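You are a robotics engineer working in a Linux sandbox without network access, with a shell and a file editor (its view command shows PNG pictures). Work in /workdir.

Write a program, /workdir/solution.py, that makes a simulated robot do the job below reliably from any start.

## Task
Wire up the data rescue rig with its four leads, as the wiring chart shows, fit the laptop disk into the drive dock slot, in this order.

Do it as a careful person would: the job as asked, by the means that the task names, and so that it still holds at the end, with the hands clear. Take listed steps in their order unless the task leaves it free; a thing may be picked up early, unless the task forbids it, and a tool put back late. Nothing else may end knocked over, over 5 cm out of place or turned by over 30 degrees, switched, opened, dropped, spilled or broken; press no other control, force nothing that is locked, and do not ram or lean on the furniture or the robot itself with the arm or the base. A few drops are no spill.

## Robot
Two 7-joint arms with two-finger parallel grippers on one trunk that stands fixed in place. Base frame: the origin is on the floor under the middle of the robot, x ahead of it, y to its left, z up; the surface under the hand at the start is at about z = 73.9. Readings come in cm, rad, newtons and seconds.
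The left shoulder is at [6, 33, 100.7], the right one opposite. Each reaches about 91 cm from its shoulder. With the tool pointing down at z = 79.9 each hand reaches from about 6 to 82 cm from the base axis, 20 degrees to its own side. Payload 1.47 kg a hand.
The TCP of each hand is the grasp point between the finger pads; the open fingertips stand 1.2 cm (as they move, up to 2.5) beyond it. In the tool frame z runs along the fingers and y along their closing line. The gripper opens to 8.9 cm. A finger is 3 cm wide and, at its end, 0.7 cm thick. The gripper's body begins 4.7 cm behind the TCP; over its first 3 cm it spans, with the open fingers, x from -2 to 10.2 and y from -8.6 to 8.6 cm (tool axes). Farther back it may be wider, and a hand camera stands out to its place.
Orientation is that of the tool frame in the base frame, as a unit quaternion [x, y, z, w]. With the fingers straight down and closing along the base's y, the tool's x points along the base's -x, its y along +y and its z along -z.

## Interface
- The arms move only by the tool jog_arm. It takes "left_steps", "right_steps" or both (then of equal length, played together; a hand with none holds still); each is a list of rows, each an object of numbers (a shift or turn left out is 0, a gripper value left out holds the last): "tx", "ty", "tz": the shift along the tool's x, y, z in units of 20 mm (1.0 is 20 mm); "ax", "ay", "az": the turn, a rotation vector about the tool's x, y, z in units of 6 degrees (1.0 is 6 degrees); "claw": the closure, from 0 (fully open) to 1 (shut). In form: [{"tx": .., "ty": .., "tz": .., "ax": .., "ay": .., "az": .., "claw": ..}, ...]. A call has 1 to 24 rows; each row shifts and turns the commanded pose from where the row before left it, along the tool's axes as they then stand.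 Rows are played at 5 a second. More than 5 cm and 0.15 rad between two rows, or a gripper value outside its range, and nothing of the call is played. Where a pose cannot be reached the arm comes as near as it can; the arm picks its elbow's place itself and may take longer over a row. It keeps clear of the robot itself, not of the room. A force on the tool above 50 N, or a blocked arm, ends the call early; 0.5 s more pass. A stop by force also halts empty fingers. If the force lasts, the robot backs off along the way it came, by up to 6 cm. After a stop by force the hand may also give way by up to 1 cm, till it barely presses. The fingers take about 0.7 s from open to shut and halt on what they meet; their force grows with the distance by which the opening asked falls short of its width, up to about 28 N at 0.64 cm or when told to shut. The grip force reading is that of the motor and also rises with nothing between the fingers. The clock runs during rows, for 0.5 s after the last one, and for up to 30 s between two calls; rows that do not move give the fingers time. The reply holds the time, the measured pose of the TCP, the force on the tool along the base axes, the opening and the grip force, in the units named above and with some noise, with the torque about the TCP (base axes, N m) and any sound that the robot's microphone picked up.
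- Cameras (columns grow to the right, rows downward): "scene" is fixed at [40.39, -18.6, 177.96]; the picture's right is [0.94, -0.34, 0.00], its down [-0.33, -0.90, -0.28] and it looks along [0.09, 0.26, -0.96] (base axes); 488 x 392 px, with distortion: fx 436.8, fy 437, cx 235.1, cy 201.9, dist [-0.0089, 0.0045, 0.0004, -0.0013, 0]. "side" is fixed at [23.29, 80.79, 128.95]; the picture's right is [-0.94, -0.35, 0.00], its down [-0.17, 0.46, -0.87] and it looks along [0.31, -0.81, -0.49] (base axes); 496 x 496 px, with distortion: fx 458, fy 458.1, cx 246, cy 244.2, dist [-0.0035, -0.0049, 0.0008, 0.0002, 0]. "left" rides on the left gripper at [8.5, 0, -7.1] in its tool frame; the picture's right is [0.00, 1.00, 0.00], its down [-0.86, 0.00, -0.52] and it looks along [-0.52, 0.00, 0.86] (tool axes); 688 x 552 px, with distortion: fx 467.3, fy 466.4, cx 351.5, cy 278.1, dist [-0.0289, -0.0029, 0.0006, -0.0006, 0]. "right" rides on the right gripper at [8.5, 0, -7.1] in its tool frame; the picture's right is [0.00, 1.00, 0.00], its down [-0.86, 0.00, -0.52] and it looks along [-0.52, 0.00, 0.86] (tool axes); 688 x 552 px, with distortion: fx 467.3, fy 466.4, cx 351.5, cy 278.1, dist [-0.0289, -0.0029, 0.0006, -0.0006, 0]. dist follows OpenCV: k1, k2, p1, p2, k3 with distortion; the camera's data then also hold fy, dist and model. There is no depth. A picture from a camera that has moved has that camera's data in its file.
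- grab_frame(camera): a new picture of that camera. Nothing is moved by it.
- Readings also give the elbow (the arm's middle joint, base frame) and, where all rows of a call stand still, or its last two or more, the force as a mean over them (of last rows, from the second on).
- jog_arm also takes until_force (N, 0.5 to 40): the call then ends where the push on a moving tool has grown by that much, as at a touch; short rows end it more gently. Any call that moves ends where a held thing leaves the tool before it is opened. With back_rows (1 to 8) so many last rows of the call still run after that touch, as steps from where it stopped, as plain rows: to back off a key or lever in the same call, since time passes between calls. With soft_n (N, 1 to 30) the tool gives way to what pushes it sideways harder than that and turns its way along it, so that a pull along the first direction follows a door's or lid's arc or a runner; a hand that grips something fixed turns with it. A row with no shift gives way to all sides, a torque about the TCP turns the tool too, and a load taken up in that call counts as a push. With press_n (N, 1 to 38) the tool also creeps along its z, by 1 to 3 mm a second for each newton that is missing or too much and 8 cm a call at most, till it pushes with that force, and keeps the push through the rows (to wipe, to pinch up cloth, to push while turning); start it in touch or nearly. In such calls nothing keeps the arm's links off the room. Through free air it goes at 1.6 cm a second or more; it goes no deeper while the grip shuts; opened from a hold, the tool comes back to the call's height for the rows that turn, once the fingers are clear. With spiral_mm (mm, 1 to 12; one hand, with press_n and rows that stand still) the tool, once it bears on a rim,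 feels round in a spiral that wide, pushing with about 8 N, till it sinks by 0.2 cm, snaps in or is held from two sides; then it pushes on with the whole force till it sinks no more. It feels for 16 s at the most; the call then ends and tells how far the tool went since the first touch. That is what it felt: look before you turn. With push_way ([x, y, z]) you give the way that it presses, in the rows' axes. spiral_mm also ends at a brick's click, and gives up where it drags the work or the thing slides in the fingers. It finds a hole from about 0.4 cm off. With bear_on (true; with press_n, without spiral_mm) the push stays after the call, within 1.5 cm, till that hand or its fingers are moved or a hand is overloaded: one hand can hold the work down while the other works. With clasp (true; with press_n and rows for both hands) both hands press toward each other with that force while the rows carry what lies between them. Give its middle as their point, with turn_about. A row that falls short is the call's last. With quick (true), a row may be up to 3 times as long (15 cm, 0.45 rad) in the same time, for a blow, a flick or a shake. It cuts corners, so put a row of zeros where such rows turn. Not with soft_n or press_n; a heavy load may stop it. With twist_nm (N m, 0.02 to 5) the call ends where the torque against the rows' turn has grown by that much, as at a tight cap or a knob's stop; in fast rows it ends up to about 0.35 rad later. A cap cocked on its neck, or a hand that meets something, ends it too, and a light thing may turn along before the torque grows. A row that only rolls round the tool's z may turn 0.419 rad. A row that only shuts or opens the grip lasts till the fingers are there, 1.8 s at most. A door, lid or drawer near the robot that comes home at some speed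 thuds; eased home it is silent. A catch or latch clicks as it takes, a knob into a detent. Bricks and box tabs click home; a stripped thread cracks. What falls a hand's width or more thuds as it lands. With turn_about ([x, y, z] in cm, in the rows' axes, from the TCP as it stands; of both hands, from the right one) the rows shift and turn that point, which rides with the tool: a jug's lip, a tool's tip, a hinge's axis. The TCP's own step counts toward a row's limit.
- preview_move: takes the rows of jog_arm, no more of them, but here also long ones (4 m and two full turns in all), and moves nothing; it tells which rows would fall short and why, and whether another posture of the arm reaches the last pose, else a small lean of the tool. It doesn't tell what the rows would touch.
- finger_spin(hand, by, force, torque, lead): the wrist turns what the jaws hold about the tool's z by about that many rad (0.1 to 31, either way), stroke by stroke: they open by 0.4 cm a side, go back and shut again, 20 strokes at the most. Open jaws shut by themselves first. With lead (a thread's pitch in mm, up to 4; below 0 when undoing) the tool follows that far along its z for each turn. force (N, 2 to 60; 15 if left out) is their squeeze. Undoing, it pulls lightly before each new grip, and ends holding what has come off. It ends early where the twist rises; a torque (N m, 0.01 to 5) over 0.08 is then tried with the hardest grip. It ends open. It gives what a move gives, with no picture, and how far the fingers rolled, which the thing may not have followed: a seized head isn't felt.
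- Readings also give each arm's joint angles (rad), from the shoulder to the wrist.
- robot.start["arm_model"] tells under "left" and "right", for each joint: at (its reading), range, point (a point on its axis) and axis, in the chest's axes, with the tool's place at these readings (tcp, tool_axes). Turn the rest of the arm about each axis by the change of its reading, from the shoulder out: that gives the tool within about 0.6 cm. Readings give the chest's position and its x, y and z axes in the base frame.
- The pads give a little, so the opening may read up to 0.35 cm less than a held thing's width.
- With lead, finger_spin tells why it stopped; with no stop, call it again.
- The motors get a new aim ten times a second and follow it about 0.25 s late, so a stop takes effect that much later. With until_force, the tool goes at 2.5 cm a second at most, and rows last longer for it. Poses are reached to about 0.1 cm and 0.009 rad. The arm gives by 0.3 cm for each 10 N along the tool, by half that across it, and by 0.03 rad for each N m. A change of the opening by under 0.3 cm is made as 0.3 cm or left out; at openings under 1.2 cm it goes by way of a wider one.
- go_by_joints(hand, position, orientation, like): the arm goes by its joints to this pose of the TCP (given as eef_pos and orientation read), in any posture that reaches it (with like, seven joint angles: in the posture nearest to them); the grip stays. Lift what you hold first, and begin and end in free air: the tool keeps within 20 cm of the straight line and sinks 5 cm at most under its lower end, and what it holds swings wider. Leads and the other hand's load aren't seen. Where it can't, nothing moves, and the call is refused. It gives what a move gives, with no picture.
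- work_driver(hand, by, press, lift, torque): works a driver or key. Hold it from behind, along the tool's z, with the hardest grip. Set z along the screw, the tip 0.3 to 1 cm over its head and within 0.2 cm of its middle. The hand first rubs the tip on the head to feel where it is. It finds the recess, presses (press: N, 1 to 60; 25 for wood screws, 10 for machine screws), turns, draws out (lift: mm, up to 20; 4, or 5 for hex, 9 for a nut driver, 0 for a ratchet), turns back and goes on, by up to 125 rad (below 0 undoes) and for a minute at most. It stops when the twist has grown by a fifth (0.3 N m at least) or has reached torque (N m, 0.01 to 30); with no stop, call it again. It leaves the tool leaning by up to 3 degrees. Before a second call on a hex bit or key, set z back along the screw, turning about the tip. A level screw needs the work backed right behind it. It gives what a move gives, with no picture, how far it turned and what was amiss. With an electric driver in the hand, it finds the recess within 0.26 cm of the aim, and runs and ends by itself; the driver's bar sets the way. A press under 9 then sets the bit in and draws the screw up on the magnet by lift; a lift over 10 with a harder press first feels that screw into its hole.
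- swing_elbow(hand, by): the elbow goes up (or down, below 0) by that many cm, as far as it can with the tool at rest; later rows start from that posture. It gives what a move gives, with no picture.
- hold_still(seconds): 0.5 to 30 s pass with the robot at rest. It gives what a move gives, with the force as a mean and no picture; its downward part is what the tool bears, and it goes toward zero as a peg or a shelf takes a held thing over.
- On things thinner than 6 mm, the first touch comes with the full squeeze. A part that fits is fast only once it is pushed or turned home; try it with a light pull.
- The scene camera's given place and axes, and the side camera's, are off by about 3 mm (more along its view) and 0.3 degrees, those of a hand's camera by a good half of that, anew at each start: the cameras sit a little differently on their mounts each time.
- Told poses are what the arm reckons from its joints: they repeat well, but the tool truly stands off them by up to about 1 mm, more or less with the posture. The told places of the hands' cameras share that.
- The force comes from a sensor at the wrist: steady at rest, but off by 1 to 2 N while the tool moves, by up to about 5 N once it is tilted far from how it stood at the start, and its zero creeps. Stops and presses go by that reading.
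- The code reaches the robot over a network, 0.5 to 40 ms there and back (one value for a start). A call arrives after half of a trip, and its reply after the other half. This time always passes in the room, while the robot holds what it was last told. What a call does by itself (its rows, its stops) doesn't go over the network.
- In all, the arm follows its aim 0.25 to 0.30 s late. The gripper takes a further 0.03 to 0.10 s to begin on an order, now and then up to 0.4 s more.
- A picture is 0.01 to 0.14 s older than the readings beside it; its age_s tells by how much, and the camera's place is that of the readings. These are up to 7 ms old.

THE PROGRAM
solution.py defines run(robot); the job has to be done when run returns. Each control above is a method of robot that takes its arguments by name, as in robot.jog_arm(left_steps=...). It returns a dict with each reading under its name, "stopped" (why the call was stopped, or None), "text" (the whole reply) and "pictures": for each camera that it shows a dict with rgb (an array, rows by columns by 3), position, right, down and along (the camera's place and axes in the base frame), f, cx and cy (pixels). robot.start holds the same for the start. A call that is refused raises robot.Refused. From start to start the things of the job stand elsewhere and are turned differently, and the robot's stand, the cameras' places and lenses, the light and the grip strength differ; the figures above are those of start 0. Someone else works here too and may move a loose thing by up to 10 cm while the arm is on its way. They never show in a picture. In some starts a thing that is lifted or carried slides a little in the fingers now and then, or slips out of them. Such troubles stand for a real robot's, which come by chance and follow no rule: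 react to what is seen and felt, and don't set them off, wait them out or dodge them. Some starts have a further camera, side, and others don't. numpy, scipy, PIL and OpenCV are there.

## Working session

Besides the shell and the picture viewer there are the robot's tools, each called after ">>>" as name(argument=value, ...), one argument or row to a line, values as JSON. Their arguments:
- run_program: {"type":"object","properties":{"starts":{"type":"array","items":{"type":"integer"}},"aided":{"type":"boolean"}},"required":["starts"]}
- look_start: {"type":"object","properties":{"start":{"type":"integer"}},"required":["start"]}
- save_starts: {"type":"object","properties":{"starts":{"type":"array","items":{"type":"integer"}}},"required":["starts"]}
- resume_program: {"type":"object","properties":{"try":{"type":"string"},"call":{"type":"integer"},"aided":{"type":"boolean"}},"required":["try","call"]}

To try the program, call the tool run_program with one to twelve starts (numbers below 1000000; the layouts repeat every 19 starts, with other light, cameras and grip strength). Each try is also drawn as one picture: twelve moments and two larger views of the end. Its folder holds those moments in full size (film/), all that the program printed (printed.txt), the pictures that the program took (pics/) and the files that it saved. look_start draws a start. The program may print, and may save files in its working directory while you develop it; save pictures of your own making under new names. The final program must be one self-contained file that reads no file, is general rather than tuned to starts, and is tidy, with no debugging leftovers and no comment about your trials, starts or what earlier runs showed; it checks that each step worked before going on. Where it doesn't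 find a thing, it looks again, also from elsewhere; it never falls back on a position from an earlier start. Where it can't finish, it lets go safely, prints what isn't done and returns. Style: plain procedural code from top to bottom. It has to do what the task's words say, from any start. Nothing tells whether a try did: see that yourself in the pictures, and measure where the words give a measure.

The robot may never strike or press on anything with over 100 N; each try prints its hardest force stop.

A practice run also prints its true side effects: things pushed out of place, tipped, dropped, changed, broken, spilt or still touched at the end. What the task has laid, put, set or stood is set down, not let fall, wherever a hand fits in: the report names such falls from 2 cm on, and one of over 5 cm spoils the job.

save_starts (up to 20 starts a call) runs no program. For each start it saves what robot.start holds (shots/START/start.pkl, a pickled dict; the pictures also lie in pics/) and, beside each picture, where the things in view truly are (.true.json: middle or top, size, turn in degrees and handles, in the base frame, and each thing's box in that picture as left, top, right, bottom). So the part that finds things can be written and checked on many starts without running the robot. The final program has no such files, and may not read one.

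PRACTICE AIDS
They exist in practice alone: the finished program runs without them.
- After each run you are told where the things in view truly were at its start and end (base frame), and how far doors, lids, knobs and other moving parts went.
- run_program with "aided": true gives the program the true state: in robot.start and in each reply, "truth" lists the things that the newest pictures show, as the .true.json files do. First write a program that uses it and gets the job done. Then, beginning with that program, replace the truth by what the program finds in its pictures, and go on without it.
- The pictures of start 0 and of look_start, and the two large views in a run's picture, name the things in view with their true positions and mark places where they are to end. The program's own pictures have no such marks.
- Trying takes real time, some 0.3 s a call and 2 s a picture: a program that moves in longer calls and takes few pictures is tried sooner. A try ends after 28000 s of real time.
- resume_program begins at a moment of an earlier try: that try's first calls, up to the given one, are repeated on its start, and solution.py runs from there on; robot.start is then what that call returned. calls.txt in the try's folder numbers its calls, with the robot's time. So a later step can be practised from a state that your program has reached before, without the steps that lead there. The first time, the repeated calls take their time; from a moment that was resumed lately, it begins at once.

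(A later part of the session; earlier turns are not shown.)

View /workdir/v/a.png

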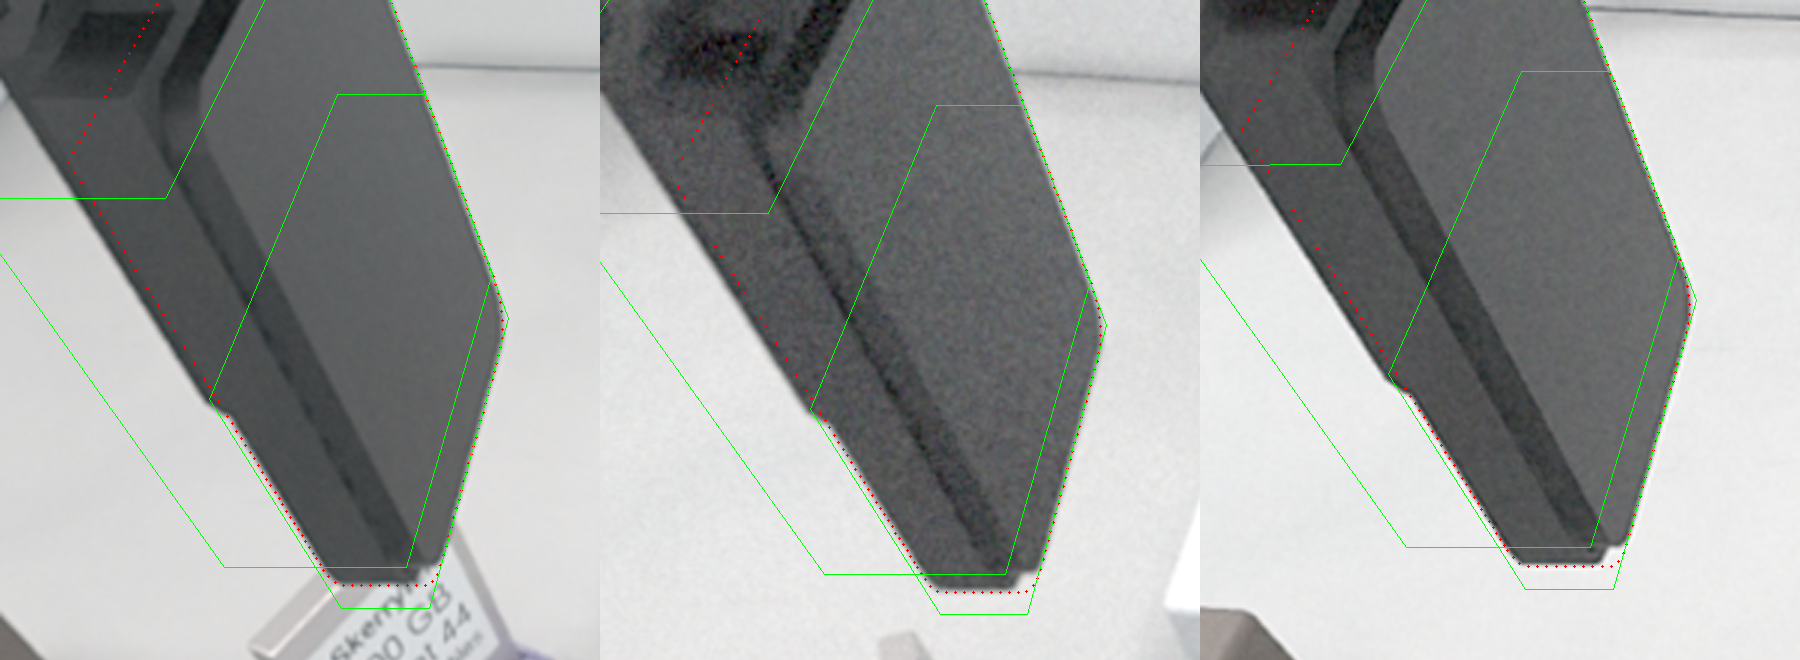

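```bash
cd /workdir && ls && cat build.py && cat src/p0_facts.py && cat src/p1_vision.py
```

```text
ba.pkl
ba.py
build.py
dev.py
kin.py
lib0.py
lib1.py
mont.py
pics
planes.pkl
runs
shots
show.py
sol.py
solution.py
src
start0
sweep.py
t_mount.py
v
import glob,sys,re
s=''.join(open(f).read() for f in sorted(glob.glob('/workdir/src/p*.py')))
open('/workdir/sol.py','w').write(s)
if 'final' in sys.argv: s=''.join(l for l in s.splitlines(True) if not l.rstrip().endswith('#D'))
for a in sys.argv[1:]:
    if a.endswith('.py'): s+=open(a).read()
if 'lib' not in sys.argv: open('/workdir/solution.py','w').write(s.rstrip()+'\n')
"""Wire up the data rescue rig with its four leads, then fit the laptop disk into the dock.

Lengths are in cm, forces in N, and poses are 4 x 4 matrices in the base frame.
A device's frame lies on the table under the middle of its front, x pointing into it.
A plug's frame lies in the middle of its shoulder, x along the metal tip.
The disk's frame lies in the middle of its contact edge, z up, the label facing -x.
"""
from functools import lru_cache
from types import SimpleNamespace

import cv2
import numpy as np
from PIL import Image, ImageDraw, ImageFont
from scipy.ndimage import map_coordinates
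from scipy.spatial.transform import Rotation

# ----------------------------------------------------------------------------------------
# The things of the job
# ----------------------------------------------------------------------------------------

# The wiring chart: each lead and the two sockets that it joins.
CHART = {
    "red": (("POWER UNIT", "12 V OUT"), ("DRIVE DOCK", "12 V IN")),
    "blue": (("DRIVE DOCK", "DATA"), ("RESCUE COMPUTER", "SOURCE")),
    "yellow": (("RESCUE COMPUTER", "NETWORK"), ("BACKUP SERVER", "NETWORK")),
    "black": (("RESCUE COMPUTER", "VIDEO"), ("SMALL MONITOR", "VIDEO")),
}

# A plug's body (width, thickness), the length of its tip, and its socket's rim (width, height).
PLUGS = {
    "red": SimpleNamespace(width=1.2, thick=1.2, tip=1.0, rim=(0.72, 0.72)),
    "blue": SimpleNamespace(width=1.7, thick=1.0, tip=0.9, rim=(1.41, 0.66)),
    "yellow": SimpleNamespace(width=1.6, thick=1.4, tip=1.3, rim=(1.38, 1.01)),
    "black": SimpleNamespace(width=2.1, thick=1.1, tip=0.9, rim=(1.61, 0.66)),
}
BODY_LENGTH = 3.0
SOCKET_HEIGHT = 4.5

# A device's case (depth, width, height), the size of its printed name, and for each socket
# its place to the right of the middle, its kind of plug and the size of its printed label.
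DEVICES = {
    "POWER UNIT": SimpleNamespace(case=(10.5, 9.8, 7.5), name=(7.86, 0.84), sockets={
        "12 V OUT": (0.0, "red", (4.22, 0.67))}),
    "DRIVE DOCK": SimpleNamespace(case=(8.5, 11.8, 7.5), name=(7.68, 0.84), sockets={
        "12 V IN": (-2.8, "red", (3.18, 0.67)),
        "DATA": (2.8, "blue", (2.52, 0.67))}),
    "RESCUE COMPUTER": SimpleNamespace(case=(14.5, 21.6, 8.1), name=(12.46, 0.84), sockets={
        "SOURCE": (-7.8, "blue", (4.04, 0.67)),
        "KEYBOARD": (-2.6, "blue", (4.44, 0.56)),
        "VIDEO": (2.6, "black", (2.96, 0.67)),
        "NETWORK": (7.8, "yellow", (4.42, 0.62))}),
    "BACKUP SERVER": SimpleNamespace(case=(15.0, 9.8, 10.2), name=(8.12, 0.68), sockets={
        "NETWORK": (0.0, "yellow", (4.42, 0.62))}),
    "SMALL MONITOR": SimpleNamespace(case=(10.5, 12.8, 7.5), name=(10.44, 0.84), sockets={
        "VIDEO": (0.0, "black", (2.96, 0.67))}),
}
NAME_HEIGHT = 1.36
LABEL_HEIGHT = 6.27

# The disk (thickness, width, height), its label's lines (text, height, size), and the floor
# of the dock's slot in the dock's frame.
DISK = (0.95, 7.0, 10.0)
DISK_LABEL = (("Skerrytek", 7.9, (4.9, 1.0)), ("500 GB", 6.5, (4.6, 0.95)),
              ("Ticket 44", 5.2, (5.2, 0.95)), ("Copy all files", 3.9, (5.1, 0.85)))
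SLOT_FLOOR = (5.4, 0.0, 4.4)

FULL_OPENING = 8.9
UP = np.array([0.0, 0.0, 1.0])

# What is known of the robot and the room; run() fills it in.
job = SimpleNamespace()


class Trouble(Exception):
    """A step did not work out."""


# ----------------------------------------------------------------------------------------
# Geometry
# ----------------------------------------------------------------------------------------

def turn_matrix(vector):
    return cv2.Rodrigues(np.asarray(vector, float))[0]


def turn_vector(matrix):
    return Rotation.from_matrix(matrix[:3, :3]).as_rotvec()


def frame(place=(0, 0, 0), yaw=0.0, pitch=0.0, roll=0.0):
    """The pose at a place, turned by yaw, pitch and roll in degrees."""
    pose = np.eye(4)
    pose[:3, :3] = Rotation.from_euler("ZYX", [yaw, pitch, roll], degrees=True).as_matrix()
    pose[:3, 3] = place
    return pose


def inverse(pose):
    return np.linalg.inv(pose)


def place_of(pose):
    return pose[:3, 3].copy()


def yaw_of(pose):
    return np.degrees(np.arctan2(pose[1, 0], pose[0, 0]))


def wrapped(degrees):
    return (degrees + 180) % 360 - 180


def shifted(pose, by):
    """The pose moved by a vector of the base frame."""
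    pose = pose.copy()
    pose[:3, 3] += by
    return pose


def nudged(pose, change):
    """The pose moved by a shift and a turn vector in its own axes."""
    step = np.eye(4)
    step[:3, 3] = change[:3]
    step[:3, :3] = turn_matrix(change[3:])
    return pose @ step


def difference(pose, other):
    """The change that nudges one pose into the other."""
    step = inverse(pose) @ other
    return np.r_[step[:3, 3], turn_vector(step)]


def distance(pose, other):
    return np.linalg.norm(pose[:3, 3] - other[:3, 3])


def placed(pose, points):
    return np.asarray(points, float) @ pose[:3, :3].T + pose[:3, 3]


def corners(xs, ys, zs):
    return np.array([(x, y, z) for x in xs for y in ys for z in zs], float)


def improve(change, residuals, slack, outlier=np.inf):
    """One robust Gauss-Newton step on a pose change whose parts have the spreads slack."""
    slack = np.asarray(slack, float)
    free = np.flatnonzero(slack)
    now = residuals(change)
    steps = np.diag([0.02] * 3 + [0.004] * 3)[free]
    slopes = np.array([(residuals(change + step) - now) / step.sum() for step in steps])
    weighted = slopes / (1 + (now / outlier) ** 2)
    change = change.copy()
    change[free] -= np.linalg.solve(weighted @ slopes.T + np.diag(slack[free] ** -2.0),
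                                    weighted @ now + change[free] / slack[free] ** 2)
    return change


def finger_reach(opening):
    """How far the fingertips stand beyond the TCP; the fingers swing on links of 5.5 cm."""
    return np.sqrt(5.5 ** 2 - (opening / 2 - 0.9) ** 2) - 3.02


def finger_blocks(opening):
    """Boxes (x, y and z ranges in the tool frame) round both fingers and their links."""
    end, inner = finger_reach(opening), opening / 2
    return [((-half, half), (side * inner, side * (inner + thick)), (end - far, end - near))
            for half, thick, near, far in ((1.6, 0.65, 0.0, 2.0), (1.6, 1.3, 0.45, 3.8),
                                           (1.9, 2.9, 3.6, 6.0), (1.9, 4.4, 5.0, 9.0))
            for side in (-1, 1)]


# ----------------------------------------------------------------------------------------
# Pictures
# ----------------------------------------------------------------------------------------

def make_view(picture, mount=None):
    """An undistorted picture with its camera; mount corrects the camera's told pose."""
    lens = np.array([[picture["f"], 0, picture["cx"]],
                     [0, picture.get("fy", picture["f"]), picture["cy"]], [0, 0, 1]])
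    rgb = np.asarray(picture["rgb"], np.float32)
    maps = cv2.initUndistortRectifyMap(lens, np.asarray(picture.get("dist", np.zeros(5)), float),
                                       None, lens, rgb.shape[1::-1], cv2.CV_32FC1)
    rgb = cv2.remap(rgb, *maps, cv2.INTER_CUBIC, borderMode=cv2.BORDER_REPLICATE).clip(0)
    pose = np.eye(4)
    pose[:3] = np.transpose([picture[key] for key in ("right", "down", "along", "position")])
    some = rgb[::4, ::4].reshape(-1, 3)
    plain = some[some.min(1) > 0.6 * some.max(1)]
    rgb /= np.median(plain[plain.sum(1) >= np.percentile(plain.sum(1), 60)], axis=0)
    return SimpleNamespace(rgb=rgb, grey=rgb.mean(2), lens=lens,
                           pose=pose if mount is None else pose @ mount,
                           open=np.ones(rgb.shape[:2], np.uint8))


def project(view, points):
    seen = placed(inverse(view.pose), points) @ view.lens.T
    return seen[..., :2] / np.maximum(seen[..., 2:], 0.5)


def blank_out(view, mask, points, rim=3):
    """Clear the part of a mask that the convex solid with these corners covers."""
    hull = cv2.convexHull(np.round(project(view, points)).astype(np.int32))
    cv2.fillConvexPoly(mask, hull, 0)
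    if rim:
        cv2.polylines(mask, [hull], True, 0, 2 * rim)


def flatten(view, layer, origin, across, down, shape):
    """Resample a layer of a view onto a plane whose pixel steps are across and down."""
    plane = np.transpose([np.r_[across, 0], np.r_[down, 0], np.r_[origin, 1]])
    warp = view.lens @ (inverse(view.pose) @ plane)[:3]
    flat = cv2.warpPerspective(layer, warp, shape[::-1],
                               flags=cv2.INTER_LINEAR | cv2.WARP_INVERSE_MAP)
    rows, columns = np.ogrid[:shape[0], :shape[1]]
    flat[warp[2, 0] * columns + warp[2, 1] * rows + warp[2, 2] < 1] = 0
    return flat


def blur(layer, width):
    return cv2.GaussianBlur(layer, (0, 0), width)


def disc(width):
    size = int(width) | 1
    return cv2.getStructuringElement(cv2.MORPH_ELLIPSE, (size, size))


# ----------------------------------------------------------------------------------------
# Finding things by their print
# ----------------------------------------------------------------------------------------

PRINT_STEP = 0.05


@lru_cache(None)
def lettering(text):
    """A line of text as white on black, cut to its ink."""
    font = ImageFont.load_default(96)
    sheet = Image.new("L", (110 * len(text), 160))
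    ImageDraw.Draw(sheet).text((10, 10), text, fill=255, font=font, stroke_width=2)
    return np.asarray(sheet.crop(sheet.getbbox()), np.float32) / 255


def draw_print(width, bottom, top, lines, sockets=(), depth=0.0):
    """The expected look of a face: lines (text, right, up, size, ink), sockets (right, kind, hole)."""
    fine = PRINT_STEP / 5
    shape = round((top - bottom) / PRINT_STEP), round(width / PRINT_STEP)
    sheet = np.zeros((5 * shape[0], 5 * shape[1]), np.float32)
    for text, right, up, size, ink in lines:
        word = cv2.resize(lettering(text), (round(size[0] / fine), round(size[1] / fine)))
        row = round((top - up) / fine - word.shape[0] / 2)
        column = round((right + width / 2) / fine - word.shape[1] / 2)
        sheet[row:row + word.shape[0], column:column + word.shape[1]] += ink * word
    ups, rights = np.mgrid[:sheet.shape[0], :sheet.shape[1]] * fine + fine / 2
    for right, kind, hole in sockets:
        sideways, upward = np.abs(rights - width / 2 - right), np.abs(top - ups - SOCKET_HEIGHT)
        wide, high = PLUGS[kind].rim
        outside = (np.hypot(sideways, upward) - wide / 2 if kind == "red"
                   else np.maximum(sideways - wide / 2, upward - high / 2))
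        sheet[outside < 0.03] = hole + 1
        sheet[outside < -0.03] = hole
    return SimpleNamespace(sheet=cv2.resize(sheet, shape[::-1], interpolation=cv2.INTER_AREA),
                           corner=(depth, (width - PRINT_STEP) / 2, top - PRINT_STEP / 2))


@lru_cache(None)
def device_print(name):
    device = DEVICES[name]
    ink = -1 if name == "POWER UNIT" else 1
    hole = {"POWER UNIT": -1.0, "BACKUP SERVER": -0.75}.get(name, -0.15)
    lines = [(name, 0, NAME_HEIGHT, device.name, ink)]
    lines += [(text, right, LABEL_HEIGHT, size, ink)
              for text, (right, _, size) in device.sockets.items()]
    return draw_print(device.case[1] - 0.6, 0.5, 7.0, lines,
                      [(right, kind, hole) for right, kind, _ in device.sockets.values()])


@lru_cache(None)
def disk_print():
    lines = [(text, 0, up, size, -1) for text, up, size in DISK_LABEL]
    return draw_print(5.6, 3.2, 8.7, lines, depth=-DISK[0] / 2)


def face_picture(view, layer, pose, pattern, border=0, coarse=1):
    """A layer of a view, flattened onto a printed face and a border of so many pixels."""
    across, down = -pose[:3, 1] * PRINT_STEP, -pose[:3, 2] * PRINT_STEP
    origin = placed(pose, pattern.corner) + (across + down) * ((coarse - 1) / 2 - border * coarse)
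    shape = tuple(side // coarse + 2 * border for side in pattern.sheet.shape)
    return flatten(view, layer, origin, across * coarse, down * coarse, shape)


def detail(layer, seen, width):
    """The strokes of about that width in the seen part of a layer, at even contrast."""
    def smooth(values, by):
        return blur(values * seen, by) / (blur(seen, by) + 1e-3)
    strokes = (smooth(layer, width) - smooth(layer, 2.5 * width)) * seen
    power = smooth(strokes ** 2, 4 * width)
    return strokes / np.sqrt(power + 0.3 * (power * seen).sum() / (seen.sum() + 1) + 1e-9)


def search_print(view, pattern, guesses, reach):
    """The best match of a print within reach of any guessed pose, along that pose's face."""
    coarse = 2
    rows, columns = (side // coarse for side in pattern.sheet.shape)
    sheet = cv2.resize(pattern.sheet, (columns, rows), interpolation=cv2.INTER_AREA)
    wanted = detail(sheet, np.ones_like(sheet), 1.3)
    border = round(reach / PRINT_STEP / coarse)
    best = -1.0, guesses[0]
    for pose in guesses:
        seen = (face_picture(view, view.open * 255, pose, pattern, border, coarse) == 255)
        found = detail(face_picture(view, view.grey, pose, pattern, border, coarse),
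                       seen.astype(np.float32), 1.3)
        power = cv2.matchTemplate(found ** 2, np.ones_like(wanted), cv2.TM_CCORR)
        full = (wanted ** 2).sum()
        match = cv2.matchTemplate(found, wanted, cv2.TM_CCORR) / np.sqrt(
            full * np.maximum(power, 0.3 * full))
        _, score, _, (column, row) = cv2.minMaxLoc(match)
        if score > best[0]:
            offset = np.array([0, border - column, border - row]) * PRINT_STEP * coarse
            best = score, pose @ frame(offset)
    return best


def fit_print(views, pattern, guess, slack, widths=(3.0, 1.5)):
    """The pose at which a print matches the views best, and how well it does (0 to 1)."""
    change, score = np.zeros(6), 0.0
    for width in widths:
        parts = []
        for view in views:
            seen = face_picture(view, view.open * 255, nudged(guess, change), pattern) == 255
            seen = cv2.erode(seen.astype(np.float32), disc(5))
            wanted = detail(pattern.sheet, seen, width)
            if (wanted ** 2).sum() > 100:
                parts.append((view, seen, wanted))
        if not parts:
            return guess, 0.0
        model = np.concatenate([wanted.ravel() for _, _, wanted in parts])

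        def residuals(trial):
            pose = nudged(guess, trial)
            found = np.concatenate([
                detail(face_picture(view, view.grey, pose, pattern), seen, width).ravel()
                for view, seen, _ in parts])
            return (found * np.linalg.norm(model) / (np.linalg.norm(found) + 1e-9) - model) / 5

        for _ in range(12):
            before, change = change, improve(change, residuals, slack)
            if np.abs((change - before) * [1, 1, 1, 5, 5, 5]).max() < 0.003:
                break
        score = 1 - 12.5 * (residuals(change) ** 2).sum() / (model ** 2).sum()
    return nudged(guess, change), score


# ----------------------------------------------------------------------------------------
# Finding things by their outline
# ----------------------------------------------------------------------------------------

def outline(view, pose, parts, covers):
    """Points (own frame) along the outline of convex parts, with outward picture normals."""
    solids = list(parts) + list(covers)
    pixels = [project(view, placed(pose, solid)).astype(np.float32) for solid in solids]
    rings = [cv2.convexHull(some, returnPoints=False).ravel() for some in pixels]
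    points, normals = [], []
    for index, part in enumerate(parts):
        ring = np.r_[rings[index], rings[index][0]]
        sides = np.diff(pixels[index][ring], axis=0)
        lengths = np.linalg.norm(sides, axis=1) + 1e-6
        run = np.r_[0, np.cumsum(lengths)]
        stops = np.arange(0, run[-1], max(2.5, run[-1] / 200))
        side = np.searchsorted(run, stops, "right") - 1
        spots = np.transpose([np.interp(stops, run, axis) for axis in part[ring].T])
        bare = np.ones(len(spots), bool)
        for other in set(range(len(solids))) - {index}:
            hull = pixels[other][rings[other]]
            bare &= [cv2.pointPolygonTest(hull, tuple(pixel), True) < -1.5
                     for pixel in project(view, placed(pose, spots))]
        points.append(spots[bare])
        normals.append((sides[side, ::-1] * [1, -1] / lengths[side, None])[bare])
    return np.vstack(points), np.vstack(normals)


def nearest_edges(layer, pixels, normals, reach):
    """Along each normal: the offset of the strongest near fall of the layer, and its steepness."""
    offsets = np.arange(-reach - 1, reach + 1.1, 0.5)
    line = pixels[:, None] + offsets[:, None] * normals[:, None]
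    values = map_coordinates(layer, (line[..., 1], line[..., 0]), order=1, mode="nearest")
    fall = (values[:, :-4] - values[:, 4:]) / 2
    offsets = offsets[2:-2]
    peaks = (fall[:, 1:-1] >= fall[:, :-2]) & (fall[:, 1:-1] >= fall[:, 2:])
    merit = fall[:, 1:-1] * peaks * np.exp(-(offsets[1:-1] / reach) ** 2)
    best, rows = merit.argmax(1) + 1, np.arange(len(pixels))
    before, top, after = (fall[rows, best + shift] for shift in (-1, 0, 1))
    fine = 0.25 * (before - after) / np.minimum(before - 2 * top + after, -1e-6)
    return offsets[best] + fine.clip(-0.25, 0.25), top * (merit.max(1) > 0)


def fit_outline(sights, parts, covers, guess, slack, reaches=(12, 8, 5, 3, 3), faint=0.012):
    """Fit a solid's pose to sights (view, layer, mask), in whose layers the solid is bright.

    Gives the pose, and the share of its visible outline that lies on an edge.
    """
    change, share = np.zeros(6), 0.0
    for reach in reaches:
        pose, matches, visible = nudged(guess, change), [], 0
        for view, layer, mask in sights:
            points, normals = outline(view, pose, parts, covers)
            pixels = project(view, placed(pose, points))
            seen = map_coordinates(mask, pixels.T[::-1], order=0) > 0
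            offsets, steep = nearest_edges(layer, pixels, normals, reach)
            good = seen & (steep > faint)
            visible += seen.sum()
            matches.append((view, points[good], normals[good],
                            ((pixels * normals).sum(1) + offsets)[good]))
        if sum(len(match[1]) for match in matches) < 12:
            return guess, 0.0

        def residuals(trial):
            return np.concatenate([
                (project(view, placed(nudged(guess, trial), points)) * normals).sum(1) - goals
                for view, points, normals, goals in matches]) / 2

        for _ in range(3):
            change = improve(change, residuals, slack, outlier=reach / 7)
        share = (np.abs(residuals(change)) < 0.75).sum() / max(visible, 30)
    return nudged(guess, change), share


def finger_pads(opening):
    """The two finger pads, as plates with rounded corners in the tool frame."""
    end, arc = finger_reach(opening), np.linspace(0, np.pi / 2, 7)
    edge = [(sign * (1.2 + 0.4 * np.cos(angle)), end - 0.4 + 0.4 * np.sin(angle))
            for angle in arc for sign in (-1, 1)] + [(-1.6, end - 3.6), (1.6, end - 3.6)]
    return [np.array([(x, side * (opening / 2 + out), z) for x, z in edge for out in (0, 0.6)])
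            for side in (-1, 1)]


def camera_mount(view, tool, opening):
    """The correction of a hand camera's told pose that puts the fingertips where it sees them."""
    layer = blur(-view.grey, 0.8)
    covers = [corners(*block) for block in finger_blocks(opening)[4:]]
    sights = [(view, layer, view.open)]
    to_camera = inverse(view.pose) @ tool
    pads, covers = ([placed(to_camera, solid) for solid in solids]
                    for solids in (finger_pads(opening), covers))
    pose, share = fit_outline(sights, pads, covers, view.pose, [0.3, 0.3, 0.4, 0.002, 0.002, 0.005],
                              reaches=(22, 14, 8, 5, 3, 3), faint=0.04)
    return inverse(pose) @ view.pose, share
```

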